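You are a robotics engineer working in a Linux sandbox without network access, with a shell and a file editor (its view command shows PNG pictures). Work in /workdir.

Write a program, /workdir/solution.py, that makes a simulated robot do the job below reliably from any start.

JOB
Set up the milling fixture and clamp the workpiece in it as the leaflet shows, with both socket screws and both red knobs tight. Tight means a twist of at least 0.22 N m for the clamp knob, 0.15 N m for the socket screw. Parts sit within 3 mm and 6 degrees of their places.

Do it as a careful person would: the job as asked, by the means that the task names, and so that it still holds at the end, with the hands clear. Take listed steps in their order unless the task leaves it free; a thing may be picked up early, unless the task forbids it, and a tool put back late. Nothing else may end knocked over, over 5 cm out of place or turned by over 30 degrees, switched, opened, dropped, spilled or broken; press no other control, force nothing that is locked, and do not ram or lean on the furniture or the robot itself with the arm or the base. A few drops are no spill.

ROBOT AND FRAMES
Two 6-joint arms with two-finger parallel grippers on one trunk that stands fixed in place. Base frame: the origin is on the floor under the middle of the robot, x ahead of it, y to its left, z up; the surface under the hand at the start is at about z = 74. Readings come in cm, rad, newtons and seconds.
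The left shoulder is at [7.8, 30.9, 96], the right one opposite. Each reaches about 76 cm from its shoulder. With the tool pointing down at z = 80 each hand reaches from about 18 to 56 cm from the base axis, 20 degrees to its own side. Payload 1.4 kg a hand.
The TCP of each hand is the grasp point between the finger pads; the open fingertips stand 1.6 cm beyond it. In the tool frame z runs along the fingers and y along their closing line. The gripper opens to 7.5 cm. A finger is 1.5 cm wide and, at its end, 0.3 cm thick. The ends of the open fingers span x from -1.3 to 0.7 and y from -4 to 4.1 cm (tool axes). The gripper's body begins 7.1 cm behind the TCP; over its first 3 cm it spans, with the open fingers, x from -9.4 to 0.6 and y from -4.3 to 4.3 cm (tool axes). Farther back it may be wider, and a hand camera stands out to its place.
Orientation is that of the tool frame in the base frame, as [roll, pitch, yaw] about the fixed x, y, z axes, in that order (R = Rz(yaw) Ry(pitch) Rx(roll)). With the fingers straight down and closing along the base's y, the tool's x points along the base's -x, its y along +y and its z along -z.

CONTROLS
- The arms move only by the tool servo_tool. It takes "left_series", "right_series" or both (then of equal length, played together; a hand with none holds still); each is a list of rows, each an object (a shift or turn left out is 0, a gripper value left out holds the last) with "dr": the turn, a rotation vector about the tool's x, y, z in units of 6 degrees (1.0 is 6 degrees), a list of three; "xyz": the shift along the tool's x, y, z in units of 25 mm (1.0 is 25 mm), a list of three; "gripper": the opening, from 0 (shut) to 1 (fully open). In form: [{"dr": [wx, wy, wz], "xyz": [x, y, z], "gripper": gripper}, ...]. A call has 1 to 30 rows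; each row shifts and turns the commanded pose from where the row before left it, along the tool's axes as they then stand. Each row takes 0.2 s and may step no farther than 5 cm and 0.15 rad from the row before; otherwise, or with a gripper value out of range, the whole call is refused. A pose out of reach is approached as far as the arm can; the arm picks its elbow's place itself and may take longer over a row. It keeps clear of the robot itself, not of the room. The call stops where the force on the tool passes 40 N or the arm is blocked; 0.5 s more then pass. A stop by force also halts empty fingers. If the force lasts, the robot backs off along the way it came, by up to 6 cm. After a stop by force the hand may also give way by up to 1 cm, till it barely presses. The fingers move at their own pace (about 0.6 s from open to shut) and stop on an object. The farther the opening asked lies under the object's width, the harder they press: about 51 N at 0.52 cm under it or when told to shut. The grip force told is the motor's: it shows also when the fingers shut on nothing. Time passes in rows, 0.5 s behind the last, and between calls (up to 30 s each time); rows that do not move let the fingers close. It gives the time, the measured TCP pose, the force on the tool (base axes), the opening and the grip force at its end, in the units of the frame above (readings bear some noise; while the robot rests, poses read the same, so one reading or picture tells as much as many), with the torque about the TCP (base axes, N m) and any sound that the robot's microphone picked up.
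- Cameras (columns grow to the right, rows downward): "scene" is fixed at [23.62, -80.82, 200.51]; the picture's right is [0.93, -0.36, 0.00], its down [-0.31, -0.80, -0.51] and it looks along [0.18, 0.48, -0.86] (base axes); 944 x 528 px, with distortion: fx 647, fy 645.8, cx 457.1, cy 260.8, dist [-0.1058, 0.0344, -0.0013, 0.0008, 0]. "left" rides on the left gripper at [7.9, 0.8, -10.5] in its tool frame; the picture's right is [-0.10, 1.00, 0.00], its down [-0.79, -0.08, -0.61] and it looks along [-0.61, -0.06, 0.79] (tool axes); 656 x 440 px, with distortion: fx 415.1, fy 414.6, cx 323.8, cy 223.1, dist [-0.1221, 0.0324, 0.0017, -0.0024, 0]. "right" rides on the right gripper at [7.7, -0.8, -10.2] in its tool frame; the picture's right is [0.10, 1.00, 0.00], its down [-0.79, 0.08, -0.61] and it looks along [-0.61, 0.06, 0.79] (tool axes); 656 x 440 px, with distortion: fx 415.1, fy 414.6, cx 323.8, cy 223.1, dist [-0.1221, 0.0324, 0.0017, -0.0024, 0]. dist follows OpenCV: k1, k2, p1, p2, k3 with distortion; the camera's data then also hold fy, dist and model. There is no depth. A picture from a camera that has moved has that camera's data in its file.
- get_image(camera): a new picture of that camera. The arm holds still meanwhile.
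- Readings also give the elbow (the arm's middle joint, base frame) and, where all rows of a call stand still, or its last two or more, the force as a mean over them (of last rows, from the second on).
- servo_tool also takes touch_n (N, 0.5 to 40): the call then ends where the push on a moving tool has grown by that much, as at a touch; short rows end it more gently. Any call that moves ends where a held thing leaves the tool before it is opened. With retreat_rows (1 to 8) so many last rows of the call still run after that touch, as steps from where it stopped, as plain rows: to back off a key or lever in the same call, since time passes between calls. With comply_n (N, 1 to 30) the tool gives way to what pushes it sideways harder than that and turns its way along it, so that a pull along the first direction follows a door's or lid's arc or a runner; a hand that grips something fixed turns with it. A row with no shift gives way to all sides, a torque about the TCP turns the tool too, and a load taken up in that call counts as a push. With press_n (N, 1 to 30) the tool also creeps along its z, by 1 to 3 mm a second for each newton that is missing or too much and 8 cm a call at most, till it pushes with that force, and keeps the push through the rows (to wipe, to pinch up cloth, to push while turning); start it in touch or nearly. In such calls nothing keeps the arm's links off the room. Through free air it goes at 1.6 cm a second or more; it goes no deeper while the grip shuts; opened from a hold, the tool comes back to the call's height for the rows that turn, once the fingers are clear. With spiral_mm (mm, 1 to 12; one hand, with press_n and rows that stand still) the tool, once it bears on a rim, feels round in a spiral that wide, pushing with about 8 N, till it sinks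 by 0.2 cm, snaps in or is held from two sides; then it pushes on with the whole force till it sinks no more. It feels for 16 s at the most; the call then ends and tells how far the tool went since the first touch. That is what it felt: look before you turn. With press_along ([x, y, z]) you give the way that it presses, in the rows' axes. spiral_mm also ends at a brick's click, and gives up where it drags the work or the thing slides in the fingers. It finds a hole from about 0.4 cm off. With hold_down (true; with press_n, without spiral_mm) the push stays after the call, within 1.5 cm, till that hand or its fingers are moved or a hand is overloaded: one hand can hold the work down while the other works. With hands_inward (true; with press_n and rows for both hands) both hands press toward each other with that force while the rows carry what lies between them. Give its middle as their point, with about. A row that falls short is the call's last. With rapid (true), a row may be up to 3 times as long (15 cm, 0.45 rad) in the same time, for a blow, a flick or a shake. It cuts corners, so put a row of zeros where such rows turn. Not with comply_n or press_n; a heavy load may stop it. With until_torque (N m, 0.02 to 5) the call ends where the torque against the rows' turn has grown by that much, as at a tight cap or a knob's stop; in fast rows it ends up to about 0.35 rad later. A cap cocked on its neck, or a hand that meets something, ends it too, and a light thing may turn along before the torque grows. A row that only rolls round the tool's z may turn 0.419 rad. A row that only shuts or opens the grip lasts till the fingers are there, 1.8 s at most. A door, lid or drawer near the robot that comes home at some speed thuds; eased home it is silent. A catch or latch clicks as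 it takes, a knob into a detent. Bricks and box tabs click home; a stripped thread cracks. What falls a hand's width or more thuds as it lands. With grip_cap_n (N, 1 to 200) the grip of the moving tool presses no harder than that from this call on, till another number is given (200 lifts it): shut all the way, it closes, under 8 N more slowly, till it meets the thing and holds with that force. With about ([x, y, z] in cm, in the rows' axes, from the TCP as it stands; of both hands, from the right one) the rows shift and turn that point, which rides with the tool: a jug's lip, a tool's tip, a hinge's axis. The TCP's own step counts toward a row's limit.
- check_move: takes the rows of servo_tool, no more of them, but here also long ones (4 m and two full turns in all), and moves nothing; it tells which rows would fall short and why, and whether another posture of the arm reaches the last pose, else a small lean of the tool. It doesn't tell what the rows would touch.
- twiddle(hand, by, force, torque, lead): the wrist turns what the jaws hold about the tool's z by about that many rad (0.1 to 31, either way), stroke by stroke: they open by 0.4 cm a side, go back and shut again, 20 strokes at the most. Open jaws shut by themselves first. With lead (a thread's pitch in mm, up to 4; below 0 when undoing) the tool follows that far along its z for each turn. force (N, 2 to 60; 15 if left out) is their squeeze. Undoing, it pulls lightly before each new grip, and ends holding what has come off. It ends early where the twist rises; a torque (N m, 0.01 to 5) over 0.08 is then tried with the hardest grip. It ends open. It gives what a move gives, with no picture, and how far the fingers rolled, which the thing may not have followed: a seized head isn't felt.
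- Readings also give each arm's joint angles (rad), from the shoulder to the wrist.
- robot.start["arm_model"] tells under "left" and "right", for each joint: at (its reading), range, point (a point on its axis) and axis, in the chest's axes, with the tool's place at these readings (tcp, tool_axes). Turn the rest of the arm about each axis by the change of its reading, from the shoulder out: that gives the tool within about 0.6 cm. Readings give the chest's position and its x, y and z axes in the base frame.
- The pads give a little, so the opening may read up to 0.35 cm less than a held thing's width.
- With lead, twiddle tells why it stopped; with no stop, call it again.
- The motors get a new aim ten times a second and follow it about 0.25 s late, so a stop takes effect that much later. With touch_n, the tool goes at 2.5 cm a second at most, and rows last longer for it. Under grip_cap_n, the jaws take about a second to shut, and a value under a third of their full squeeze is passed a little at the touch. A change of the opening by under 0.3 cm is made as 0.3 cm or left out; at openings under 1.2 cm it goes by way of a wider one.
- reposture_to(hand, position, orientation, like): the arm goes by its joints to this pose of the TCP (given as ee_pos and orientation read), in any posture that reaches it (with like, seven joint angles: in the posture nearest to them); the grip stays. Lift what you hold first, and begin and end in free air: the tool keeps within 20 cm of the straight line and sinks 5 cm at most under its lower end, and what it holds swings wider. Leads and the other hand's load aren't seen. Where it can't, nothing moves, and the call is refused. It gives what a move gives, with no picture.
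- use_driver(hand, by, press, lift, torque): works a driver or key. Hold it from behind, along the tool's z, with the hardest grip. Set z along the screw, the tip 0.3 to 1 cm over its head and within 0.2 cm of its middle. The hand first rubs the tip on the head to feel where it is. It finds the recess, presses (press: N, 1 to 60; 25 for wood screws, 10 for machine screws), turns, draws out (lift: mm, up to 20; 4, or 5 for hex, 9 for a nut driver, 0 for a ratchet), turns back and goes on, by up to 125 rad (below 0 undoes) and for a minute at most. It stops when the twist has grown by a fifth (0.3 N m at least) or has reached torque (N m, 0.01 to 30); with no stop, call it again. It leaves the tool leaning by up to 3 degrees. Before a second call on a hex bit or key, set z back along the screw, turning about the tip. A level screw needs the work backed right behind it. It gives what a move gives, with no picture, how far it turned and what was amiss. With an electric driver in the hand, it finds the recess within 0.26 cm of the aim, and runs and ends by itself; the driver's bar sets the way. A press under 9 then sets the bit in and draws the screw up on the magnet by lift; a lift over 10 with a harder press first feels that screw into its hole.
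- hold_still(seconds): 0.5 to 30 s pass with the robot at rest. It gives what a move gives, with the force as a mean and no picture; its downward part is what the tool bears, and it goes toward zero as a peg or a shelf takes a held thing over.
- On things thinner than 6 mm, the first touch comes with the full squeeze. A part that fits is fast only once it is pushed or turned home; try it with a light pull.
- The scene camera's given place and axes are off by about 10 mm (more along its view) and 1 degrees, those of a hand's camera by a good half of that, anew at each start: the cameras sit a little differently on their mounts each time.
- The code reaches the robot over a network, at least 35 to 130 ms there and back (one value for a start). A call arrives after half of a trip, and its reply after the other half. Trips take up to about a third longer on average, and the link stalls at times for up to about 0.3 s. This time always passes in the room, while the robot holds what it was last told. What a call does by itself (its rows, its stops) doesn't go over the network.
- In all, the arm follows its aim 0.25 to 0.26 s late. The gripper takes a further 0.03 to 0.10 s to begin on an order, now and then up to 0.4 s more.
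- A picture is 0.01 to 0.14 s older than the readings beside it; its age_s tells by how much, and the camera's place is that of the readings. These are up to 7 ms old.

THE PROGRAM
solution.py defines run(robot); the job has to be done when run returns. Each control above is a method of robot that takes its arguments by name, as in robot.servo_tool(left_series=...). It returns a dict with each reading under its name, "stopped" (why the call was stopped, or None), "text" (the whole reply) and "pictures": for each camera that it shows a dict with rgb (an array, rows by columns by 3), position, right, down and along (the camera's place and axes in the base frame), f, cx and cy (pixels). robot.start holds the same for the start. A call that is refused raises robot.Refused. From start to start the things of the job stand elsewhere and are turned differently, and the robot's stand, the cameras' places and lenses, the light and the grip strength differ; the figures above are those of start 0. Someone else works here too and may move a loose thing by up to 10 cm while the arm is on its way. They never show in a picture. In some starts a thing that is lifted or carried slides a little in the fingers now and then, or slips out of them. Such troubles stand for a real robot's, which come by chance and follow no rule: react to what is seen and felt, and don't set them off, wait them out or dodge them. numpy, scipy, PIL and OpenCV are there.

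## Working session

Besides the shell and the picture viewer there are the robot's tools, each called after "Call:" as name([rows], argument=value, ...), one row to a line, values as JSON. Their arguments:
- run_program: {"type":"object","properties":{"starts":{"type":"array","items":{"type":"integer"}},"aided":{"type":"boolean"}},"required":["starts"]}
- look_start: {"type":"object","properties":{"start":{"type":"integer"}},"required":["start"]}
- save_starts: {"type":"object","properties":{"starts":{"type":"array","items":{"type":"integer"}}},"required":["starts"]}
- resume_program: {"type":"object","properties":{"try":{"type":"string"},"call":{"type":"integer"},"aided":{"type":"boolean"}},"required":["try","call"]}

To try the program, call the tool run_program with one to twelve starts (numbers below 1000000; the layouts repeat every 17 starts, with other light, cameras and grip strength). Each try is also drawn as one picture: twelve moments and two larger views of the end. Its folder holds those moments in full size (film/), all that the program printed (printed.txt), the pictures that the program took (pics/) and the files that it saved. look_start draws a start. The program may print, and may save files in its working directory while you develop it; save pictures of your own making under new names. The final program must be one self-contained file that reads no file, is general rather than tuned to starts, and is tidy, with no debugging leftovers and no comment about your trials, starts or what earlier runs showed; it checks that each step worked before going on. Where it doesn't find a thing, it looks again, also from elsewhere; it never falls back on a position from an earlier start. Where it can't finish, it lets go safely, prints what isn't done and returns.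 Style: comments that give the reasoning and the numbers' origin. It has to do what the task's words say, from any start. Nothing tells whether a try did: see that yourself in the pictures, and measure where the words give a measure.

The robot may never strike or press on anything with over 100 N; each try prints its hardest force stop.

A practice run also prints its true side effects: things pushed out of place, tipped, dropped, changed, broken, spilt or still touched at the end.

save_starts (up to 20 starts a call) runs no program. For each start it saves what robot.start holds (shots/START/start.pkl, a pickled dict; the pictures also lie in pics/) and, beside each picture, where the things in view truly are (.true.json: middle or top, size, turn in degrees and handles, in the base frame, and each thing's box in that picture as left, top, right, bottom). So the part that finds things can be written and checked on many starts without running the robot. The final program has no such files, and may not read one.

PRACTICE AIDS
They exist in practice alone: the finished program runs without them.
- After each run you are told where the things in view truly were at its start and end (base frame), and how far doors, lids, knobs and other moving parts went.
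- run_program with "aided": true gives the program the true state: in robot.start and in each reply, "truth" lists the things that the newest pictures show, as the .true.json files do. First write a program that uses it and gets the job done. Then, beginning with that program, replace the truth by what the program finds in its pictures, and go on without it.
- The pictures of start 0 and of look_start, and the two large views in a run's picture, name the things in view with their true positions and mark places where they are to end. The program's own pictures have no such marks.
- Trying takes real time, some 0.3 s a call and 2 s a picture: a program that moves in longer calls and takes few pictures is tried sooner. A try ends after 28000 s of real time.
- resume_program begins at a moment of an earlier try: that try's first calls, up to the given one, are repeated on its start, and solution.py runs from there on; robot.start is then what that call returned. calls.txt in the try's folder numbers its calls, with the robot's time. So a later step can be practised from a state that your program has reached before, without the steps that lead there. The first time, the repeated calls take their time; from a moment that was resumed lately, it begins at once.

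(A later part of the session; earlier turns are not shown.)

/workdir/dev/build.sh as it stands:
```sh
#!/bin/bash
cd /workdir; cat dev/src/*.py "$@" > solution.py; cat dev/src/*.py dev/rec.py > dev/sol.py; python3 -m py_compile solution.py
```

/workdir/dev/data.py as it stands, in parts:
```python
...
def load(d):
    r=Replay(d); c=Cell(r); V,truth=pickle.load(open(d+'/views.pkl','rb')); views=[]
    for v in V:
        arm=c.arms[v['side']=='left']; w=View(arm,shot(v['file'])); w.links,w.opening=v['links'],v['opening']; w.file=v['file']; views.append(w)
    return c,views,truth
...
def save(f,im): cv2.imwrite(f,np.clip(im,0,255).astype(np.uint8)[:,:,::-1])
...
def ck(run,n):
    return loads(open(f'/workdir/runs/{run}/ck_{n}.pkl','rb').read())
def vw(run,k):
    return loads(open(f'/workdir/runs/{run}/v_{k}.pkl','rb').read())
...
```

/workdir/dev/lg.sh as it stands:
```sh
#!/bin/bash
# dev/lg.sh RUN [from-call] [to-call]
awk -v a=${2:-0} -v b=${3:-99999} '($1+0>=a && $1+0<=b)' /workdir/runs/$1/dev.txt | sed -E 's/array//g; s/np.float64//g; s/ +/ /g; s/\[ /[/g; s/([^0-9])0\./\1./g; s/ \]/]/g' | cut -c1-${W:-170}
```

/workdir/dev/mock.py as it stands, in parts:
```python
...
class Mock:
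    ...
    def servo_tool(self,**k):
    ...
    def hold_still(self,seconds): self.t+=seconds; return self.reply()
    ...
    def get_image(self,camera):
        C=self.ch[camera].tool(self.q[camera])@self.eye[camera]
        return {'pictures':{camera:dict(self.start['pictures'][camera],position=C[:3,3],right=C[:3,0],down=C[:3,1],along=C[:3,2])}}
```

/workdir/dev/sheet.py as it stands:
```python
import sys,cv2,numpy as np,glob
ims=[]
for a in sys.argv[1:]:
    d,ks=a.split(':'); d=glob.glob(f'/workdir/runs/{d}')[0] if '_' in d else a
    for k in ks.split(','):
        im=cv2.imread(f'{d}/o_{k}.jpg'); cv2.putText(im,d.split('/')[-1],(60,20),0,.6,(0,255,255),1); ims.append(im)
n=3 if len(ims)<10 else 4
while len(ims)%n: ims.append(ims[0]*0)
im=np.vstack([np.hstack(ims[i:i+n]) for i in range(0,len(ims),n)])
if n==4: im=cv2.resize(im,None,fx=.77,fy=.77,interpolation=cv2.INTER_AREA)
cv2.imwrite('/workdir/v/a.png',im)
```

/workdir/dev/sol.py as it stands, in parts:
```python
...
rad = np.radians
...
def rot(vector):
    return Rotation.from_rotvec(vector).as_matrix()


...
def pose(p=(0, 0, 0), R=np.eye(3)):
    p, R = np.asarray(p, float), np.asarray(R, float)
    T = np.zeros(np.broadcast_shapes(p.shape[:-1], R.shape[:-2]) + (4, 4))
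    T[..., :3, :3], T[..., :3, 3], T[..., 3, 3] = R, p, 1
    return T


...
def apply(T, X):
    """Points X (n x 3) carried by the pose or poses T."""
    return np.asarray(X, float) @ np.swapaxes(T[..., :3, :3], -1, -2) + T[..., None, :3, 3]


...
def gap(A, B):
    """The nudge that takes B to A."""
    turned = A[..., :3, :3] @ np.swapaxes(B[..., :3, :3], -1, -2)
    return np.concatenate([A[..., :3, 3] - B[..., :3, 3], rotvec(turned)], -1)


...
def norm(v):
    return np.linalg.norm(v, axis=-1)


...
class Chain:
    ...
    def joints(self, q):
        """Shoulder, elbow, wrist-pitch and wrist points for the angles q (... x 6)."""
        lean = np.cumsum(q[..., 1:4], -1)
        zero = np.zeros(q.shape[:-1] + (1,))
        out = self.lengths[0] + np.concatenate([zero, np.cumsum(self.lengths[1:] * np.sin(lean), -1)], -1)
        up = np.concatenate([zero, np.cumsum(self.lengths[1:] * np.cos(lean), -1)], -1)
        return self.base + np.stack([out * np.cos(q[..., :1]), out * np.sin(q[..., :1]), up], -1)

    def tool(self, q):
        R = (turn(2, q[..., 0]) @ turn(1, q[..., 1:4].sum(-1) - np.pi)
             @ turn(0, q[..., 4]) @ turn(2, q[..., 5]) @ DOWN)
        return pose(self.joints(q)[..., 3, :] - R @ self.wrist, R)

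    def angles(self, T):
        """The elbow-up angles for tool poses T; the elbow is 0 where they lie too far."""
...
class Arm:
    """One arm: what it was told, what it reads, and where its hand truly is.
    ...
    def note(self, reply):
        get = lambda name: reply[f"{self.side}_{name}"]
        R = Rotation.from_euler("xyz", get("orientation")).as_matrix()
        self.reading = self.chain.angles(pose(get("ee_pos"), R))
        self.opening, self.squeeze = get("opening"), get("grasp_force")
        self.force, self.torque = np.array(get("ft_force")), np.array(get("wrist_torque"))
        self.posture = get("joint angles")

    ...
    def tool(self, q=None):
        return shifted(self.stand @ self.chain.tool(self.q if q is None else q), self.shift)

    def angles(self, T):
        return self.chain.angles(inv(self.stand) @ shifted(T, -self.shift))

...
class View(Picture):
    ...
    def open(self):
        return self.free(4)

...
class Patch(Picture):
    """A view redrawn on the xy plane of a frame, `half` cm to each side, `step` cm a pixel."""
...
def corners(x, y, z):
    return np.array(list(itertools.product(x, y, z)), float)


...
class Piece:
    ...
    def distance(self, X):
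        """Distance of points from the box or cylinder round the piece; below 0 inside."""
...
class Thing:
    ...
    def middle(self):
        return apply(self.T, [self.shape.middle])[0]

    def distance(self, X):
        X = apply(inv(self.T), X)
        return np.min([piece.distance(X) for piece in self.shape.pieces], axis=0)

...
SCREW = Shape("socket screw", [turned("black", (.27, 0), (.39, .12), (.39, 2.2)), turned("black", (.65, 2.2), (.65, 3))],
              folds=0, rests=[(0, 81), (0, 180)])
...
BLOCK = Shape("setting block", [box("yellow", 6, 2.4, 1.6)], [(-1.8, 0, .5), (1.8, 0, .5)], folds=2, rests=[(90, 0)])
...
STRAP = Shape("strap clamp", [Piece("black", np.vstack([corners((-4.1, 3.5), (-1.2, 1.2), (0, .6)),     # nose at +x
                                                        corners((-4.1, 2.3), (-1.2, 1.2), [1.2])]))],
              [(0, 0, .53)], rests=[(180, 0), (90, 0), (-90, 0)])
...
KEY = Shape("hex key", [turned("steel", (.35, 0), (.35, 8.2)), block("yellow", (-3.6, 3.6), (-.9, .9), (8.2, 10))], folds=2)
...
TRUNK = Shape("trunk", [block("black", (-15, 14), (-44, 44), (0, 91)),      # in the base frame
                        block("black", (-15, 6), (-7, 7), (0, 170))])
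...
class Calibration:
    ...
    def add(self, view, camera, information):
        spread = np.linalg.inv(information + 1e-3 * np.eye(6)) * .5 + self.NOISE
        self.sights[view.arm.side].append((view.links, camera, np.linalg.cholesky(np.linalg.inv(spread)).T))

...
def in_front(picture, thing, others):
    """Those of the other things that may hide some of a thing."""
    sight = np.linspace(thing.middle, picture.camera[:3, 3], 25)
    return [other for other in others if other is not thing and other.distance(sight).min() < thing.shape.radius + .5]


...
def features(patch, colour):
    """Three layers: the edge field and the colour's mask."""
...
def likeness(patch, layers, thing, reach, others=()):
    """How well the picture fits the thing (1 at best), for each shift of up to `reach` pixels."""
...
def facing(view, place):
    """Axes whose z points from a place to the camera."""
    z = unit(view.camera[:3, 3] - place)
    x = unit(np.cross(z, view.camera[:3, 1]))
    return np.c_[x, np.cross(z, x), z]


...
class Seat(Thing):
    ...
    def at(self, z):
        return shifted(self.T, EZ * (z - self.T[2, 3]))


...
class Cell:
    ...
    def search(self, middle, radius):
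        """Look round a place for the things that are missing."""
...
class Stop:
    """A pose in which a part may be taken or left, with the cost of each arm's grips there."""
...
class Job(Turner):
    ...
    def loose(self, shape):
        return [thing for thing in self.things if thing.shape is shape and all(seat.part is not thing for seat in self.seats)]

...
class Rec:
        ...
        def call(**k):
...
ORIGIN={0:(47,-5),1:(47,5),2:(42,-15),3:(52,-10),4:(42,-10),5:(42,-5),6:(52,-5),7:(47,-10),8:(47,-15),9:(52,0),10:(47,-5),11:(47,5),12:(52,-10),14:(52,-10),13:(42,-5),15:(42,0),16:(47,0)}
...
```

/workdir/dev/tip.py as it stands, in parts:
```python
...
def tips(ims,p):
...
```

View /workdir/v/a.png

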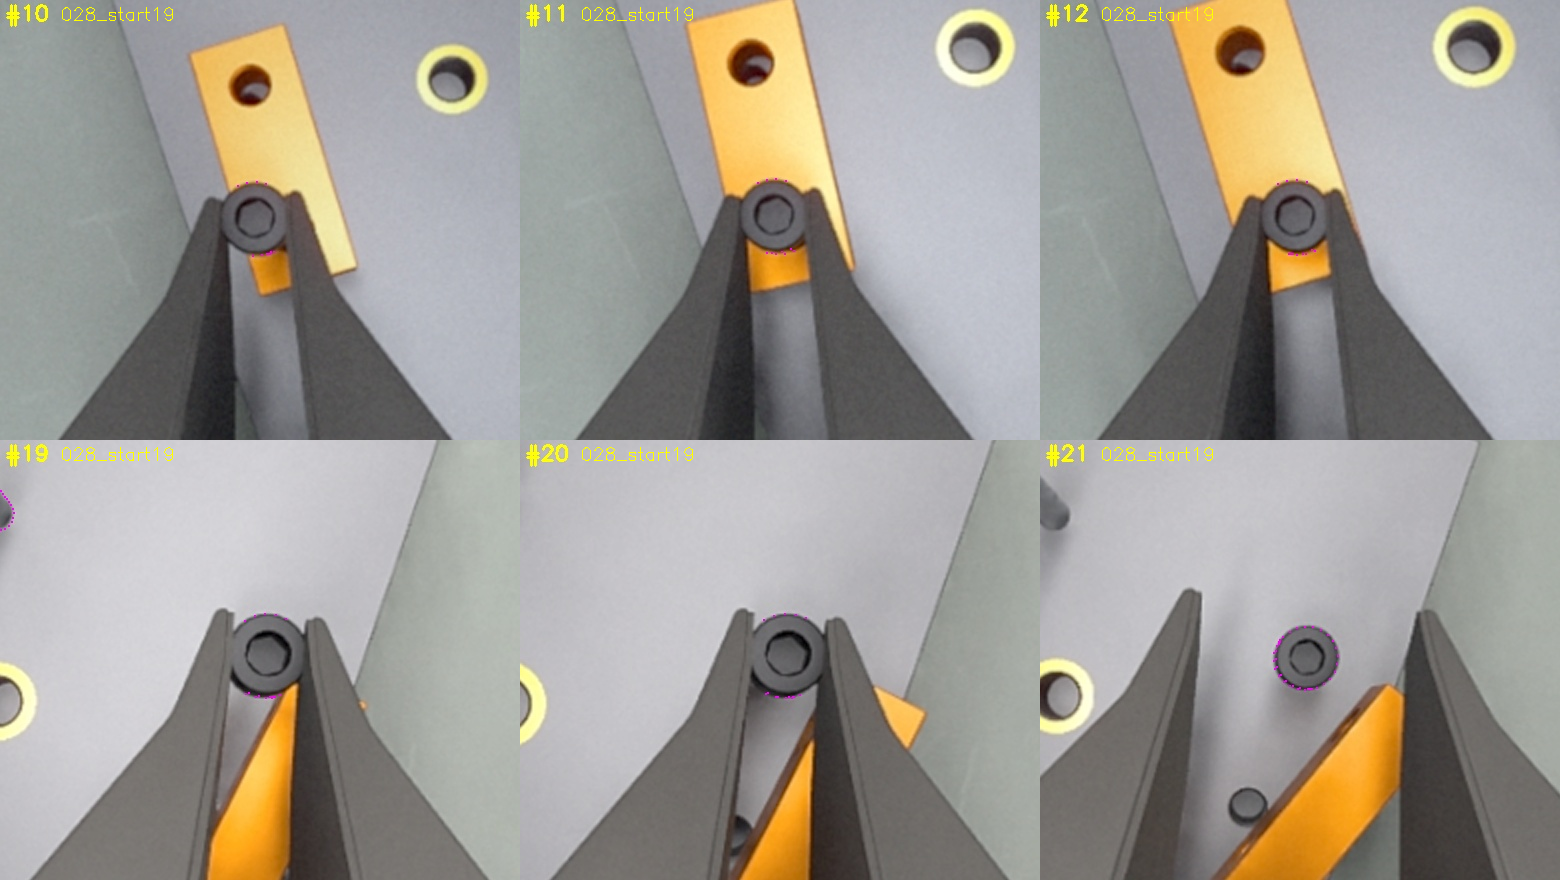

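```bash
cd /workdir && cat > dev/tips.py <<'E'
"""python3 dev/tips.py RUN a b [thing]: calibrated tip point, lowest corner, lead per call (whole runs only)"""
from data import *
import glob,re
run,a,b=sys.argv[1],int(sys.argv[2]),int(sys.argv[3]); key=sys.argv[4] if len(sys.argv)>4 else None
st,log=pickle.load(open(f'/workdir/runs/{run}/log.pkl','rb'))
cks=sorted(int(re.findall(r'ck_(\d+)',f)[0]) for f in glob.glob(f'/workdir/runs/{run}/ck_*.pkl'))
c=ck(run,cks[0]); arms={x.side:x for x in c.arms}
total=len(open(f'/workdir/runs/{run}/calls.txt').read().strip().split('\n')); n=total-sum(not isinstance(x[2],str) for x in log)
if n<=0:
    n=0
    for x in c.arms: x.note(st); x.aim=x.reading
for x in c.arms: x.shift=x.shift*0
o=-c.arms[0].stand[:3,:3].T@c.arms[0].stand[:3,3]; o=min((np.r_[x-.3,y,76] for x,y in ORIGIN.values()),key=lambda p:norm(p-o))
cmd={s:arms[s].chain.tool(arms[s].aim) for s in arms}
for name,k,y in log:
    if isinstance(y,str): continue
    n+=1
    if name=='reposture_to': s=k['hand']; cmd[s]=pose(k['position'],Rotation.from_euler('xyz',k['orientation']).as_matrix())
    elif name=='servo_tool':
        s='left' if 'left_series' in k else 'right'
        for r in k[s+'_series']: cmd[s]=cmd[s]@pose(np.array(r.get('xyz',[0,0,0]))*2.5,rot(np.array(r.get('dr',[0,0,0]))*rad(6)))
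    else: continue
    A=arms[s]; A.note(y)
    if y['stopped'] or 'out of reach' in y['text']: cmd[s]=A.chain.tool(A.reading)
    A.aim=A.chain.angles(cmd[s])
    if a<=n<=b:
        T=A.tool(); extra=[l for l in y['text'].split('\n') if not l.startswith(('t:','left_','right_','chest','right joints','left joints','stops so'))]
        print(n,s[0],len(k.get(s+'_series',[])),apply(T,[[0,0,1.3]])[0],'low %.2f'%apply(T,corners((-.7,.7),(-A.opening/2,A.opening/2),[1.6]))[:,2].min(),((A.aim-A.reading)*1e3).round().astype(int),'F',A.force[2],A.opening,
          *[f"{(np.array(t['centre'])-o).round(1)}{t['yaw']:.0f}/{t['tilt']}" for t in y.get('truth',[]) if key and key in t['name']],' '.join(extra)[-110:])
E
python3 dev/tips.py 028_start22 252 256 setting | sed -E 's/ +/ /g'; echo; python3 dev/tips.py 028_start22 331 338 | sed -E 's/ +/ /g';echo; python3 dev/tips.py 028_start19 217 222 setting| sed -E 's/ +/ /g'; echo; python3 dev/tips.py 028_start28 230 238 | sed -E 's/ +/ /g'; python3 dev/tips.py 028_start30 251 254 | sed -E 's/ +/ /g'; grep -A3 " 240 " runs/028_start22/dev.txt | head -4 | cut -c1-100
```

```text
252 l 3 [6.98 6.36 4.12] low 3.66 [ -3 -28 11 -33 6 4] F -0.2 2.67 [6.7 4.6 0.8]-89/0 
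253 l 8 [6.46 6.69 2.33] low 1.85 [ -4 13 19 -22 9 8] F 0.2 2.67 [5.7 4.8 0.8]-115/0 
254 l 1 [6.6 6.66 2.31] low 1.84 [ -3 9 27 -22 5 6] F 0.6 1.16 [5.7 4.8 0.8]-115/0 
255 l 16 [6.93 6.3 2.3 ] low 1.84 [ -8 -49 24 -29 -11 -25] F -1.7 1.16 [5.7 4.8 0.8]-115/0 
256 l 5 [6.93 6.33 2.29] low 1.83 [ -8 -69 -26 29 -7 -1] F -13.0 1.16 [5.7 4.8 0.8]-115/0 

331 r 3 [6.73 2.87 3.11] low 2.65 [ -5 -26 39 -29 -17 -10] F -0.1 2.67 
332 r 3 [6.43 2.86 3.13] low 2.67 [ -5 -24 19 8 15 16] F -0.4 2.67 
333 r 3 [6.61 2.97 3.13] low 2.67 [ -5 -27 24 -32 -18 6] F 0.0 2.67 
334 r 6 [6.38 2.84 2.16] low 1.72 [ -6 27 17 -12 -6 9] F 2.9 2.67 
335 r 1 [6.42 2.81 2.18] low 1.74 [ -5 26 20 -14 -6 8] F 3.4 1.22 
336 r 16 [6.71 2.85 2.12] low 1.67 [-10 -50 45 -41 -20 -41] F 1.0 1.22 
337 r 5 [6.67 2.82 2.17] low 1.72 [ -9 -62 -28 29 -5 17] F -13.1 1.22 
338 r 3 [6.64 2.84 2.34] low 1.90 [-10 -23 5 -43 17 20] F -1.7 1.22 

217 l 4 [6.7 6.04 4.73] low 4.03 [ 8 -32 -11 2 -10 5] F -0.3 1.16 [6.5 4.3 0.8]84/0 
218 l 9 [6.14 6.38 2.89] low 2.21 [ 7 38 -14 0 -14 6] F 0.4 1.16 [6.3 4.4 0.8]88/0 
221 l 3 [6.14 6.39 2.83] low 2.15 [ 7 12 -6 -5 -18 5] F 0.6 1.16 [6.3 4.4 0.8]88/0 
222 l 1 [6.09 6.37 2.89] low 2.20 [ 7 11 -6 -7 -13 6] F 0.2 3.46 [7.8 3.3 3. ]-99/90 

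230 r 8 [ 17.58 -18.41 -0.13] low -0.82 [ 8 13 37 -38 -17 -6] F 1.2 2.72 
231 r 6 [ 17.28 -18.51 -0.97] low -1.67 [ 7 18 14 -17 -4 -5] F 2.1 2.72 
232 r 1 [ 17.28 -18.49 -0.99] low -1.67 [ 7 18 13 -15 -4 -7] F 1.4 1.18 
233 r 8 [ 17.21 -18.51 2.36] low 1.67 [ 8 -50 -8 19 -17 -15] F -0.7 1.18 
234 r 22 [-15.59 -15.08 1.94] low 1.27 [0 0 0 0 0 0] F -0.5 1.18 ached as far as the arm can: row 21 (row 21: the arm would meet the robot's body; short by 1.1 cm and 0.0 rad)
235 r 3 [-15.36 -14.25 6.74] low 6.03 [ -6 3 -24 47 1 16] F -0.3 1.18 
236 r 0 [-15.57 -14.75 6.71] low 6.02 [ -2 2 -21 23 0 13] F 0.1 1.18 
237 r 7 [-15.74 -14.89 6.18] low 5.50 [0 0 0 0 0 0] F 0.5 1.18 roached as far as the arm can: row 2 (row 2: the arm would meet the robot's body; short by 0.4 cm and 0.0 rad)
238 r 0 [-15.69 -14.98 6.17] low 5.49 [ 2 -1 2 -2 -2 -1] F -0.2 1.18 
251 l 4 [6.12 6.1 7.55] low 6.82 [-11 -41 -18 16 15 -10] F -1.9 1.15 
252 l 18 [-12.32 1.9 2.55] low 1.95 [0 0 0 0 0 0] F 1.9 1.15 hed as far as the arm can: row 17 (row 17: the arm would meet the robot's body; short by 0.5 cm and 0.052 rad)
253 l 0 [-12.22 1.99 2.51] low 1.91 [-1 1 -4 5 0 2] F 0.7 1.15 
254 l 3 [-11.86 1.64 6.91] low 6.30 [ -6 -24 -18 38 0 5] F 0.2 1.15 
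 240    408   check 0.67 [ 0.01 -0.  ] 0.00 ERR[ 0.01 -0.   -0.  ] y-176 t0 #12
 240    408 sweep socket screw left 222 lean 12
 256    438   pull -0.00 [ -1.5   2.8 -13. ]
 263    450   block 0.66 [-0.86  0.17] ERR[ 0.04 -0.03  0.  ] y-115 t0 #13
```

```bash
cd /workdir && cat > dev/e13.py <<'E'
def run(robot):
    st,log=pickle.load(open('/workdir/runs/028_start19/log.pkl','rb')) if robot.start['t']<420 else pickle.load(open('/workdir/runs/028_start22/log.pkl','rb'))
    log=[x for x in log if not isinstance(x[2],str)]
    show=lambda y: print(y['left_ee_pos'],y['left_opening'],y['left_ft_force'][2],[(t['centre'],t['yaw'],t['tilt']) for t in y.get('truth',[]) if 'setting' in t['name'] or ('screw' in t['name'] and t['centre'][2]>75.5)])
    show(robot.hold_still(seconds=1))
    if robot.start['t']<420:
        for o in (1.5,1.9,2.3,2.7,3.1,3.5):
            show(robot.servo_tool(left_series=[{'gripper':o/7.5}]))
    else:
        for r in log[252][1]['left_series'][:7]:
            show(robot.servo_tool(left_series=[r]))
    robot.get_image(camera='left')
E
dev/build.sh dev/rec.py dev/e13.py
```

```text
(no output)
```

Call:
resume_program(try="028_start19", call=221, aided=true)

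```text
start 19: the program ran to its end; ended at 412 s after 8 calls; force stops 0; side effects: none; picture: runs/029_start19/film.png
truly, at the start (base frame, cm): rest button middle [44.9, 10.5, 75.2], turned 15.0 degrees; rest button middle [49.3, 12.2, 75.2], turned 18.0 degrees; shoulder pin middle [27.0, -6.5, 75.9], turned 65.0 degrees; shoulder pin middle [52.5, 3.0, 75.9], turned 97.0 degrees; heel post middle [58.2, 0.6, 76.1], turned 33.0 degrees; heel post middle [44.4, 5.2, 76.1], turned -66.0 degrees; tooling ball middle [42.6, 20.0, 76.1], turned -49.0 degrees; aluminum workpiece middle [55.3, 25.3, 74.9], turned -112.0 degrees; strap clamp middle [29.7, -23.7, 74.6], turned -20.0 degrees; strap clamp middle [27.1, -46.3, 74.6], turned -66.0 degrees; thick washer middle [34.8, -48.2, 74.4], turned 97.0 degrees; setting block middle [55.4, -7.1, 74.8], turned 59.0 degrees; clamp knob middle [66.3, -30.7, 75.2], turned -147.0 degrees; socket screw middle [54.9, -19.3, 74.5], turned -41.0 degrees; socket screw middle [34.1, -36.8, 74.5], turned -97.0 degrees; yellow hex key middle [42.0, -50.4, 79.5], turned 2.0 degrees
truly, at the end (base frame, cm): rest button middle [49.3, 12.2, 75.2], turned 18.0 degrees; shoulder pin middle [27.0, -6.5, 75.9], turned 65.0 degrees; tooling ball middle [42.6, 20.0, 76.1], turned -49.0 degrees; aluminum workpiece middle [55.3, 25.3, 74.9], turned -112.0 degrees; strap clamp middle [29.7, -23.7, 74.6], turned -20.0 degrees; thick washer middle [48.3, -65.5, 74.4], turned 173.0 degrees; strap clamp middle [27.1, -46.3, 74.6], turned -66.0 degrees; thick washer middle [34.8, -48.2, 74.4], turned 97.0 degrees; setting block middle [48.2, -10.3, 76.8], turned 87.0 degrees; clamp knob middle [48.1, -58.8,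 75.2], turned -27.0 degrees; clamp knob middle [66.3, -30.7, 75.2], turned -147.0 degrees; socket screw middle [54.9, -19.3, 74.5], turned -41.0 degrees; socket screw middle [48.3, -8.6, 77.4], turned 92.0 degrees; plug block middle [35.0, 15.0, 75.0], turned -90.0 degrees; milling fixture leaflet middle [75.5, -1.9, 87.3], turned -94.0 degrees; yellow hex key middle [42.0, -50.4, 79.5], turned 2.0 degrees
[48.02, -7.63, 80.64] 1.16 -0.5 [([48.0, -10.6, 76.8], 88.0, 0), ([47.9, -8.7, 77.5], 92.0, 2)]
[48.03, -7.63, 80.64] 1.45 -1.1 [([48.0, -10.6, 76.8], 88.0, 0), ([48.0, -8.6, 77.5], 92.0, 2)]
[48.15, -7.66, 80.67] 1.85 -0.7 [([48.2, -10.3, 76.8], 87.0, 0), ([48.3, -8.6, 77.4], 92.0, 0)]
[48.15, -7.65, 80.67] 2.24 -0.7 [([48.2, -10.3, 76.8], 87.0, 0), ([48.3, -8.6, 77.4], 92.0, 0)]
[48.15, -7.65, 80.67] 2.64 -0.7 [([48.2, -10.3, 76.8], 87.0, 0), ([48.3, -8.6, 77.4], 92.0, 0)]
[48.16, -7.65, 80.67] 3.04 0.6 [([48.2, -10.3, 76.8], 87.0, 0), ([48.3, -8.6, 77.4], 92.0, 0)]
[48.16, -7.64, 80.67] 3.46 -0.3 [([48.2, -10.3, 76.8], 87.0, 0), ([48.3, -8.6, 77.4], 92.0, 0)]
```

Call:
resume_program(try="028_start22", call=252, aided=true)

```text
start 22: the program ran to its end; ended at 436 s after 9 calls; force stops 0; side effects: none; picture: runs/030_start22/film.png
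truly, at the start (base frame, cm): rest button middle [31.7, 6.7, 75.2], turned 179.0 degrees; rest button middle [31.4, -19.8, 75.2], turned 24.0 degrees; shoulder pin middle [30.1, 2.6, 75.9], turned -107.0 degrees; shoulder pin middle [39.3, 36.7, 75.9], turned -80.0 degrees; heel post middle [46.4, 13.0, 76.1], turned 105.0 degrees; heel post middle [33.3, 11.6, 76.1], turned 69.0 degrees; tooling ball middle [58.9, -3.9, 76.1], turned 54.0 degrees; aluminum workpiece middle [54.6, 17.2, 74.9], turned -116.0 degrees; strap clamp middle [61.5, -31.5, 74.6], turned -46.0 degrees; strap clamp middle [39.6, -26.6, 74.6], turned -83.0 degrees; thick washer middle [28.3, -30.7, 74.4], turned 7.0 degrees; clamp knob middle [41.9, -48.2, 75.2], turned 105.0 degrees; clamp knob middle [39.5, -35.5, 75.2], turned 40.0 degrees; socket screw middle [29.2, -11.1, 74.5], turned 175.0 degrees; socket screw middle [59.0, -17.6, 74.5], turned -158.0 degrees; yellow hex key middle [50.2, -35.6, 79.5], turned -7.0 degrees
truly, at the end (base frame, cm): rest button middle [31.7, 6.7, 75.2], turned 179.0 degrees; rest button middle [31.4, -19.8, 75.2], turned 24.0 degrees; shoulder pin middle [30.1, 2.6, 75.9], turned -107.0 degrees; shoulder pin middle [39.3, 36.7, 75.9], turned -80.0 degrees; heel post middle [46.4, 13.0, 76.1], turned 105.0 degrees; heel post middle [33.3, 11.6, 76.1], turned 69.0 degrees; tooling ball middle [58.9, -3.9, 76.1], turned 54.0 degrees; aluminum workpiece middle [54.6, 17.2, 74.9], turned -116.0 degrees; strap clamp middle [61.5, -31.5, 74.6], turned -46.0 degrees; thick washer middle [33.8, -48.8, 74.4], turned -158.0 degrees; strap clamp middle [39.6, -26.6, 74.6], turned -83.0 degrees; setting block middle [48.4, -0.4, 76.8], turned -89.0 degrees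; clamp knob middle [41.9, -48.2, 75.2], turned 105.0 degrees; clamp knob middle [39.5, -35.5, 75.2], turned 40.0 degrees; socket screw middle [48.3, 1.4, 77.4], turned -176.0 degrees; socket screw middle [59.0, -17.6, 74.5], turned -158.0 degrees
[48.48, 1.09, 81.41] 2.67 -0.9 [([48.3, 1.4, 77.4], -176.0, 0)]
[48.33, 1.28, 81.02] 2.67 1.0 [([48.3, 1.4, 77.4], -176.0, 0)]
[48.31, 1.27, 80.8] 2.67 -0.1 [([48.3, 1.4, 77.4], -176.0, 0)]
[48.25, 1.29, 80.45] 2.67 -0.4 [([48.3, 1.4, 77.4], -176.0, 0)]
[48.2, 1.3, 80.39] 2.67 1.2 [([48.3, 1.4, 77.4], -176.0, 0)]
[48.16, 1.3, 79.52] 2.67 -0.2 [([48.3, 1.4, 77.4], -176.0, 0)]
[48.18, 1.26, 79.43] 2.67 1.2 [([48.3, 1.4, 77.4], -176.0, 0)]
[48.18, 1.26, 79.42] 2.67 0.8 [([48.3, 1.4, 77.4], -176.0, 0)]
```

```bash
cd /workdir
cat > dev/t11.py <<'E'
from data import *
import glob
seen=set()
for f in sorted(glob.glob('runs/02[68]*/log.pkl')):
    st,log=pickle.load(open(f,'rb'))
    class R: start=st
    arms={s:Arm(R,s) for s in ('left','right')}
    for name,k,y in log:
        if name=='servo_tool' and not isinstance(y,str):
            s='left' if 'left_series' in k else 'right'; A=arms[s]; A.note(y)
            if "robot's body" in y['text']:
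                key=(f,tuple((A.reading*4).round()))
                if key in seen: continue
                seen.add(key); J=A.chain.joints(A.reading); T=A.chain.tool(A.reading)
                print(f[5:16],s[0],A.reading,'elb',J[1].round(0),'wp',J[2].round(0),'wr',J[3].round(0),'tcp',T[:3,3].round(0),'cam',(T@A.eye)[:3,3].round(0))
E
python3 dev/t11.py | sed -E 's/ +/ /g; s/\. / /g' | head -20
cat > dev/t12.py <<'E'
from data import *
import glob,re
for s in sys.argv[1:]:
    run='028_start'+s; n=max(int(re.findall(r'ck_(\d+)',f)[0]) for f in glob.glob(f'runs/{run}/ck_*.pkl')); c=ck(run,n)
    seat=[x for x in c.seats if not x.part and x.shape is STRAP][0]
    g=Stop(c,STRAP,seat.at(seat.lowest),seat=seat)
    print(s,n,'seat',seat.T[:2,3],'min',g.costs.min(),[ (t.middle.round(1),round(Stop(c,STRAP,t.T,t).costs.min(),1),t.T[2,2].round(1)) for t in c.loose(STRAP)],[(t.shape.name[-5:],t.middle.round(1)) for t in c.things if c.plate.distance(t.middle[None])[0]<t.middle[2]+.1 and t.shape in (STRAP,BLOCK,SCREW,KEY)])
E
python3 dev/t12.py 18 19 22 26 28 30 | sed -E 's/ +/ /g; s/array//g; s/np.float64//g'
```

```text
026_start4/ r [-0.22 -0.37 2.16 1.31 -0.12 0.19] elb [ -1 -28 121.] wp [ 23 -34 115.] wr [ 23 -34 108.] tcp [ 19 -36 91.] cam [ 11 -35 102.]
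026_start4/ r [ 1.06 0.05 2.23 0.51 -0.2 -0.61] elb [ 8 -27 122.] wp [ 17 -10 106.] wr [18 -8 99.] tcp [20 -7 82.] cam [ 10 -12 88.]
026_start4/ r [ 1.04 0.17 2.17 0.46 -0.21 -0.51] elb [ 9 -24 122.] wp [ 18 -9 104.] wr [20 -7 97.] tcp [22 -6 80.] cam [ 12 -12 87.]
026_start4/ r [ 0.97 0.44 2.29 -0.3 0.09 0.95] elb [ 14 -19 120.] wp [ 19 -11 97.] wr [22 -7 91.] tcp [29 -1 77.] cam [ 30 -13 82.]
028_start17 l [-0.83 0.49 1.88 0.51 0.26 0.78] elb [ 16 19 119.] wp [ 27 6 101.] wr [29 5 94.] tcp [30 5 77.] cam [19 6 84.]
028_start18 l [-0.79 0.35 1.96 0.63 0.38 0.98] elb [ 14 22 121.] wp [ 27 9 104.] wr [28 8 96.] tcp [31 9 80.] cam [19 7 86.]
028_start18 l [-0.77 0.4 2.01 0.48 0.37 0.97] elb [ 15 21 120.] wp [ 27 10 101.] wr [28 8 94.] tcp [31 9 77.] cam [20 7 83.]
028_start28 r [ 0.89 0.4 1.99 0.64 -0.62 -1.4 ] elb [ 14 -20 120.] wp [ 25 -7 102.] wr [25 -6 94.] tcp [ 30 -10 78.] cam [19 -4 82.]
028_start28 r [ 0.9 0.28 1.95 0.8 -0.63 -1.41] elb [ 12 -23 121.] wp [ 24 -7 106.] wr [25 -7 99.] tcp [ 30 -10 83.] cam [19 -4 86.]
028_start28 r [ 0.9 0.28 1.94 0.82 -0.62 -1.41] elb [ 12 -23 121.] wp [ 24 -7 106.] wr [25 -7 99.] tcp [ 30 -10 83.] cam [19 -4 86.]
028_start28 r [ 0.92 0.34 1.87 0.91 -0.63 -1.44] elb [ 13 -21 121.] wp [ 25 -5 106.] wr [25 -5 98.] tcp [30 -9 82.] cam [19 -3 86.]
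028_start30 l [-1.07 0.68 1.42 1.05 0.49 1.68] elb [ 15 14 117.] wp [ 25 -5 104.] wr [25 -5 96.] tcp [29 -4 80.] cam [19 -9 85.]
028_start30 l [-1.1 0.64 1.38 1.18 0.55 1.68] elb [ 14 14 117.] wp [ 24 -6 106.] wr [24 -6 99.] tcp [28 -3 82.] cam [18 -9 87.]
028_start30 l [-1.1 0.63 1.37 1.17 0.56 1.68] elb [ 14 14 117.] wp [ 24 -6 107.] wr [24 -6 99.] tcp [29 -3 83.] cam [18 -9 87.]
18 1534 seat [ 0. -7.8] min 0.30632047863507716 [] [('block', ([6.4, 4.5, 0.8])), ('clamp', ([-0.1, 7.9, 3.6]))]
19 999 seat [0. 7.8] min 0.27574895543719424 [(([-12.1, -8.8, -1.4]), (inf), (1.0)), (([-11.8, -8.9, -1.4]), (inf), (1.0))] [('block', ([6.4, 4.5, 0.8])), ('screw', ([6.6, 6.4, 1.4]))]
22 977 seat [ 0. -7.8] min 0.2806014831855401 [(([ 19.8, -26.6, -1.4]), (0.4), (1.0))] [('clamp', ([-0.1, 8. , 3.6])), ('screw', ([6.6, 6.4, 0.9])), ('screw', ([6.6, 2.8, 0.9])), ('block', ([5.7, 4.8, 0.8]))]
26 638 seat [0. 7.8] min 0.32081777587940274 [(([-13.9, 6.4, -1.4]), (inf), (1.0)), (([-13.8, 6.5, -1.4]), (inf), (1.0))] [('block', ([6.5, 4.6, 0.8]))]
28 992 seat [ 0. -7.8] min 0.31109499462596657 [(([ -8.7, -48. , -1.4]), (0.2), (1.0))] [('block', ([6.4, 4.6, 0.8])), ('clamp', ([0. , 8. , 3.6])), ('screw', ([6.6, 6.4, 1.4])), ('screw', ([8.4, 7.8, 0.6]))]
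30 722 seat [0. 7.8] min 0.2698309632595107 [(([-14.8, 9. , -1.4]), (0.2), (1.0)), (([ -6.7, -48.8, -1.4]), (0.2), (1.0))] [('block', ([7. , 4.6, 0.8])), ('screw', ([6.6, 6.4, 1.4]))]
```

```bash
cd /workdir && W=128 dev/lg.sh 028_start18 1400 9999 | grep -vE "poise|grip miss" | awk '/strap/{f=1} f' | head -24; for s in 22:977 28:992; do echo; W=128 dev/lg.sh 028_start${s%:*} ${s#*:} | head -4; done; echo; W=128 dev/lg.sh 028_start30 722 | grep -vE "poise|grip miss|probe" | head -22
```

```text
1439 2401 == ck 1439 strap clamp
1444 2411 take strap clamp left cost 1.8 r0 lean 30 q [.7 .7 .62] off [-.08 .31 .07] ERR[-.21 -.08 .07] y136 t0 #134
1459 2436 hand .94 [.01 -.05 -.02] reg 172 .56 [-.06 -.06 -.05] at [.22 .4 1.14] ERR[.03 -.01 .04] y90 t1 #135
1463 2442 probe [. -.01 -1.49] [.2 .4 -.7]
1464 2444 down [.08 -.08 .06] [.4 1.3 10.7]
1466 2446 hand .84 [-.16 .21 -.85] reg 0 .00 [-.06 -.06 -.05] at ERR[-.13 -.24 -.04] y90 t2 #136
1471 2453 check .08754613 [-.04 -.34] .00 ERR[-.04 -.24 .] y90 t0 #137
1474 2458 check .09333598 [. .] .00 ERR[-. .1 .] y90 t0 #138
1477 2462 check .07426125 [. .] .00 ERR[-. .1 .] y90 t0 #139
1493 2488 survey []
1498 2502 take strap clamp left cost 2.0 r0 lean 1 q [.74 .74 .71] off [-.01 .16 .19] ERR[.08 .03 .19] y-11 t0 #140
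1509 2520 hand .61 [-.07 -.11 -4.19] reg 46 .60 [.05 -.1 -.01] at [.31 .42 1.52] ERR[.01 -.04 .25] y90 t1 #141
1518 2531 hand .70 [.08 -.33 .] reg 43 .56 [.03 -.12 .] at [.08 . .93] ERR[-.03 -.1 .63] y90 t4 #142
1523 2538 probe [.1 -.06 .21] [-3. 2.2 7.7]
1524 2541 probe [-.06 -.28 -1.2] [-.5 .4 4.3]
1525 2544 down [-.07 -.42 1.89] [-1.6 3.6 14.2]
1526 2547 down [-.05 -.4 1.9] [-2.6 3.3 16.4]
1529 2551 hand .77 [.03 .21 .31] reg 0 .00 [.03 -.12 .] at ERR[-.13 -.16 .43] y90 t1 #143
1534 2558 check .45 [-.07 -.16] -.11 ERR[.03 -.06 .] y90 t0 #144
1534 2558 == ck 1534 strap clamp
1663 2749 survey []
1795 2952 survey [(' clamp', .45, ([-21.6, -48.5, -1.4])), (' clamp', .4, ([-21.6, -11.6, -.8]))]
1801 2968 take strap clamp right cost 1.8 r0 lean 12 q [.4 .39 .07] off [1.21 .01 .48] ERR[-20.26 -56.51 -4.52] y90 t0 #145
1811 2983 survey []

 977 1723 check .67 [-.05 -.11] .37 ERR[.05 -.01 .] y90 t0 #60
 977 1723 == ck 977 strap clamp
 982 1744 take strap clamp right cost 9.8 r1 lean 24 q [.74 .73 .64] off [-.13 .12 .17] ERR[-.14 -.03 .17] y-46 t0 #61
 982 1744 Traceback (most recent call last):

 992 1601 check .75 [.03 -.12] .11 ERR[.03 .08 .] y90 t0 #73
 992 1601 == ck 992 strap clamp
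 998 1616 take strap clamp right cost 2.7 r0 lean 17 q [.76 .75 .75] off [-.4 .14 .23] ERR[.19 -.21 .23] y-67 t0 #74
 998 1616 Traceback (most recent call last):

 722 1263 check .70 [.01 .09] .04 ERR[.01 -.01 .] y90 t0 #66
 722 1263 == ck 722 strap clamp
 727 1271 take strap clamp left cost 1.6 r0 lean 12 q [.75 .75 .68] off [-.09 -.06 .01] ERR[-.07 .06 .01] y60 t0 #67
 737 1288 hand .86 [-.25 .1 .32] reg 193 .59 [.12 .04 -.02] at [-.31 .07 .96] ERR[.01 -.04 -.04] y90 t1 #68
 742 1297 down [-.04 .04 2.87] [-2.2 .7 19.]
 743 1300 down [-.04 .03 2.87] [-.8 2.1 17.9]
 746 1305 hand .75 [-.02 -.01 -.38] reg 0 .00 [.12 .04 -.02] at ERR[.04 -.01 -.12] y91 t1 #69
 751 1311 check .47 [-.02 -.4] 4.52 ERR[.05 -.9 -2.4] y95 t42 #70
 754 1316 check .016517574 [-.51 -.17] .00 ERR[-.41 -.67 -2.4] y95 t42 #71
 757 1320 check .030762564 [.24 -.28] .00 ERR[.34 -.78 -2.4] y95 t42 #72
 781 1360 survey [(' clamp', .44, ([2.5, 14.7, -.8]))]
 786 1372 take strap clamp right cost 1.7 r0 lean 18 q [.77 .77 .62] off [-.12 .05 .54] ERR[-.09 -.37 .54] y-72 t0 #73
 796 1392 hand .73 [-.21 -.1 -3.8] reg 80 .60 [.01 -.1 -.02] at [-.4 -.44 1.22] ERR[. -.07 .23] y90 t0 #74
 802 1399 hand .74 [.03 -.03 .2] reg 76 .55 [.01 -.07 -.01] at [.31 .28 1.18] ERR[-.01 -.03 .29] y90 t3 #75
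 808 1411 hand .78 [.02 -.01 .19] reg 87 .60 [-.01 -.02 -.] at [.37 .34 1.68] ERR[.06 -.07 .28] y90 t3 #76
 814 1422 hand .73 [-.01 . -.01] reg 75 .51 [-.03 -.03 -.02] at [.23 .38 1.53] ERR[.02 -.01 .23] y90 t3 #77
 826 1441 hand .86 [-.01 .03 .29] reg 96 .64 [.03 -.06 -.] at [.39 .3 1.89] ERR[.09 -.01 .19] y90 t2 #78
 840 1462 hand .74 [-.08 .08 -1.11] reg 78 .57 [.01 -.08 -.01] at [-.1 .4 1.18] ERR[-.01 -.02 .18] y90 t3 #79
 850 1480 TROUBLE the strap clamp won't go in
 855 1488 hand .70 [.08 -.08 .98] reg 0 .00 [. -.03 -.] at ERR[-.13 .02 .32] y90 t5 #80
 857 1492 laid [.13 -.01 .58 -.02 -.01 -.]
 867 1515 take strap clamp left cost 1.6 r0 lean 12 q [.76 .76 .63] off [.08 -.06 .01] ERR[-.09 -.06 .] y90 t0 #81
```

```bash
cd /workdir
for s in 17 18 21 22 28 30; do awk '/== ck/{k=$5} (k=="strap"||k=="washer"||k=="clamp") && /hand|probe|down/' runs/028_start$s/dev.txt | sed -E 's/ +/ /g; s/.*ERR\[ ?[^ ]+ +[^ ]+ +([^ ]+) ?\].*/e\1/; s/.*(p)robe \[ ?([^ ]+) +([^ ]+) +([^ ]+) ?\] \[ ?[^ ]+ +[^ ]+ +([^ ]+) ?\]/P\4(\5)/; s/.*(d)own \[ ?([^ ]+) +([^ ]+) +([^ ]+) ?\] \[ ?[^ ]+ +[^ ]+ +([^ ]+) ?\]/D\4(\5)/' | grep -E '^(e|P|D)' | tr '\n' ' ' | cut -c1-330; echo; done; python3 dev/sheet.py 028_start18:137,138,139
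```

```text
(no output)
```

View /workdir/v/a.png

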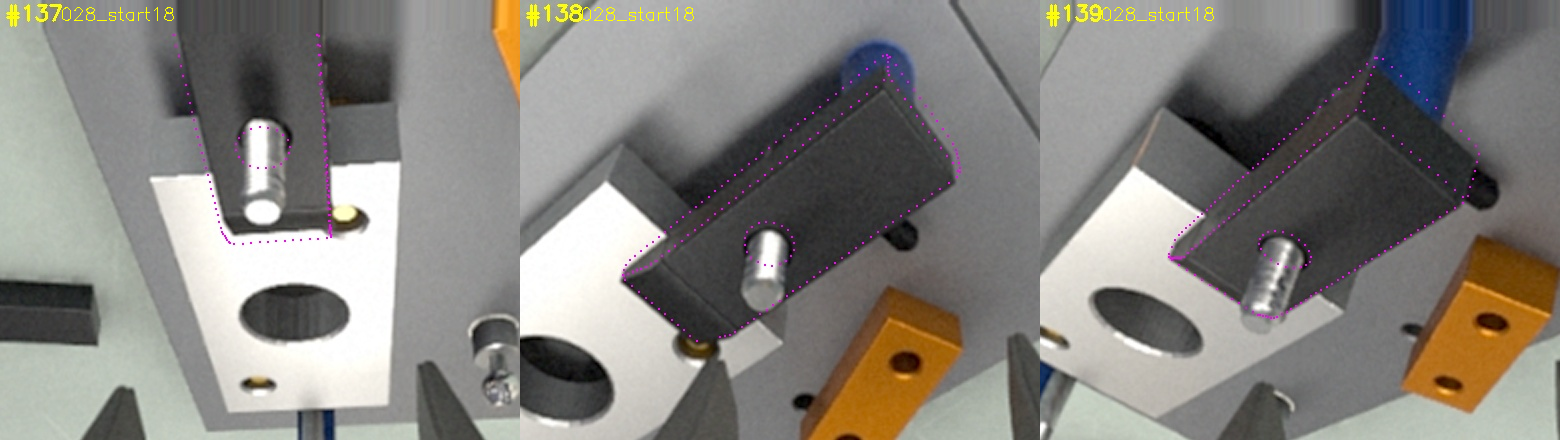

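```bash
cd /workdir && cat > dev/t13.py <<'E'
from data import *
run=sys.argv[1]; c=ck(run,int(sys.argv[2])); ims=[]
for k in sys.argv[3].split(','):
    view,things=vw(run,k); t=things[0]; others=[o for o in c.things if norm(o.middle-t.middle)>.8 or o.shape is not t.shape]
    frame=pose(t.middle,facing(view,t.middle)); patch=Patch(view,frame,.5+1.3*t.shape.radius,t.shape.radius/16)
    L=features(patch,t.shape.colour); hid=in_front(view,t,others)
    a,b=L.copy(),L.copy(); a[...,2]=0; b[...,:2]=0
    print(k,[o.shape.name[-5:] for o in hid],likeness(patch,a,t,2,hid).max().round(2),likeness(patch,b,t,2,hid).max().round(2),view.arm.table.round(),gap(view.mend,np.eye(4)))
    im=np.hstack([patch.image,np.dstack([norm(L[...,:2])*255]*3),np.dstack([L[...,2]*127+127]*3)]); ims.append(cv2.resize(im,(540,180),interpolation=0))
save('v/a.png',np.hstack(ims))
E
python3 dev/t13.py 028_start18 1439 137,138,139
python3 - <<'E'
import re
for s in (17,18,21,22,28,30):
    k='';out=[];e=''
    for l in open(f'/workdir/runs/028_start{s}/dev.txt'):
        if '== ck' in l: k=l.split()[5]
        if k in('strap','washer','clamp'):
            m=re.search(r'hand.*ERR\[([^\]]*)\]',l)
            if m: e=float(m.group(1).split()[2])
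            m=re.search(r'probe \[([^\]]*)\] \[([^\]]*)\]',l)
            if m and float(m.group(2).split()[2])>2.5: out.append(f"{k[0]}{6.3+float(m.group(1).split()[2])-e:.2f}({float(m.group(2).split()[2]):.0f})")
    print(s,*out)
E
```

```text
137 ['plate', 'stud', ' post', 'r pin', 'utton', 'piece'] 0.18 0.0 [177. 187. 171.] [-0.09  0.    0.02  0.    0.   -0.  ]
138 ['plate', 'stud', ' post', 'r pin', 'utton', 'piece'] 0.19 0.0 [177. 187. 171.] [-0.09 -0.03  0.01  0.01  0.   -0.  ]
139 ['plate', 'stud', ' post', 'r pin', 'utton', 'piece'] 0.15 0.0 [177. 187. 171.] [-0.12 -0.21  0.04  0.   -0.   -0.  ]Traceback (most recent call last):
  File "<stdin>", line 10, in <module>
TypeError: unsupported operand type(s) for -: 'float' and 'str'
```

View /workdir/v/a.png

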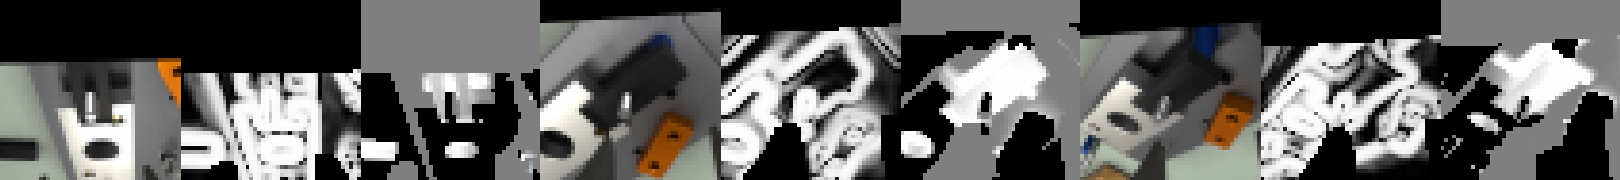

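```bash
cd /workdir && python3 - <<'E'
import re
for s in (17,18,21,22,28,30):
    k='';out=[];e=0
    for l in open(f'/workdir/runs/028_start{s}/dev.txt'):
        if '== ck' in l: k=l.split()[5]
        if k in('strap','washer','clamp'):
            m=re.search(r'hand.*ERR\[([^\]]*)\]',l)
            if m: e=float(m.group(1).split()[2])
            m=re.search(r'probe \[([^\]]*)\] \[([^\]]*)\]',l)
            if m: out.append(f"{k[0]}{6.3+float(m.group(1).split()[2])-e:.1f}({float(m.group(2).split()[2]):.0f})")
    print(s,*out)
E
W=125 dev/lg.sh 028_start26 139 193 | head -14; python3 dev/tips.py 028_start17 450 453 ball | sed -E 's/ +/ /g' | cut -c1-110; W=125 dev/lg.sh 028_start17 355 453 | grep -vE "poise|grip miss" | head -9
```

```text
17 s5.8(4) s5.0(-2) w6.1(2) w5.7(-0) w5.9(2) c6.1(4) c6.1(3) c6.1(4) c6.1(4) c6.1(5) c6.1(4) c6.1(2) c6.1(4) c6.1(3) c6.0(4) c6.0(4) c5.9(4)
18 s4.8(-1) s5.9(8) s4.5(4)
21 s5.0(-1) s5.5(-2) w6.0(4) w6.0(3) w5.9(1) c5.8(4) c5.8(3) c5.7(2)
22 s5.5(-0)
28 s5.6(-1)
30 s6.0(4) s7.2(8) s7.2(10) s7.2(7) s7.2(8) s7.2(8) s7.2(8) s7.3(8) s7.3(10) s7.2(7) s7.2(7) s6.0(3)
 139 256 take setting block right cost 5.0 r0 lean 42 q [.74 .74 .43] off [.14 -.02 .15] ERR[.1 -.14 .15] y166 t0 #1
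 145 265 grip miss [.35 .3 .35] opening 5.92
 150 276 hand .95 [-.22 .25 -.63] reg 124 .64 [.1 .06 .01] at [.28 -.11 1.23] ERR[.28 -.01 -.07] y90 t1 #2
 157 284 poise 7 [.03 .05] [.4 1.1 .1] 1.01
 158 287 probe [.09 .04 .06] [-2.7 -2.5 2.1]
 160 288 hand .96 [-.21 .26 -.28] reg 0 .00 [.1 .06 .01] at ERR[.61 -.08 -.09] y90 t2 #3
 162 290 hand .96 [-.04 .06 -.13] reg 96 .53 [.02 .12 -.02] at [.4 .09 -.03] ERR[.61 -.03 -.13] y90 t2 #4
 162 290 square [.28 .08 .] .19
 172 302 hand .92 [-.04 .06 .05] reg 117 .62 [.04 .09 -.04] at [.02 .14 -.05] ERR[.62 .03 -.05] y90 t1 #5
 172 302 square [-.19 .12 .] .16
 182 314 hand .81 [-.11 .01 -3.39] reg 113 .60 [.02 .09 -.03] at [-.04 -.04 .08] ERR[.4 -.06 -.02] y90 t1 #6
 182 314 square [.31 -.02 .] -.16
 193 330 check .78 [-.79 -.08] -.25 ERR[.01 .02 .] y90 t0 #7
450 l 6 [ 4.97 -4.69 3.96] low 3.38 [ -2 -72 58 -29 -13 -5] F -1.2 1.46 
451 l 6 [ 5.09 -5.11 0.97] low 0.38 [ 12 104 57 -18 -2 -8] F 18.1 1.46 
452 l 6 [ 6.27 -5.77 5.19] low 4.56 [ 7 -109 155 -78 -6 -6] F -1.3 1.46 
453 l 6 [ 4.74 -4.56 0.84] low 0.26 [0 0 0 0 0 0] F -0.4 1.46 ol passed its limit at 40 N (the readings are fr
 359 639 take tooling ball left cost 4.0 r0 lean 36 q [.46 .43 .36] off [-.35 .01 -.11] #30
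 371 661 hand .67 [-.13 .03 -4.82] reg 207 .57 [.12 -.02 .13] at [-.01 .1 .94] #31
 377 668 hand .62 [.02 -.05 -.45] reg 200 .53 [.1 -.01 .07] at [-1.14 .96 .61] #32
 383 677 probe [-1.38 1.12 .22] [-1.5 .6 4.]
 384 680 probe [-.78 .82 .2] [-2.2 1.9 2.9]
 388 686 hand .71 [-.02 .02 -.11] reg 162 .50 [.01 -.03 .08] at [-.04 .13 1.76] #33
 404 706 hand .67 [-.15 .1 -3.06] reg 195 .52 [.28 .22 .17] at [-.02 .46 .13] #34
 422 730 hand .51 [. .02 3.01] reg 236 .59 [.27 .25 .06] at [-2.19 1.72 .11] #35
 439 756 probe [-2.63 2.01 -.22] [-2.5 1.8 17.1]
```

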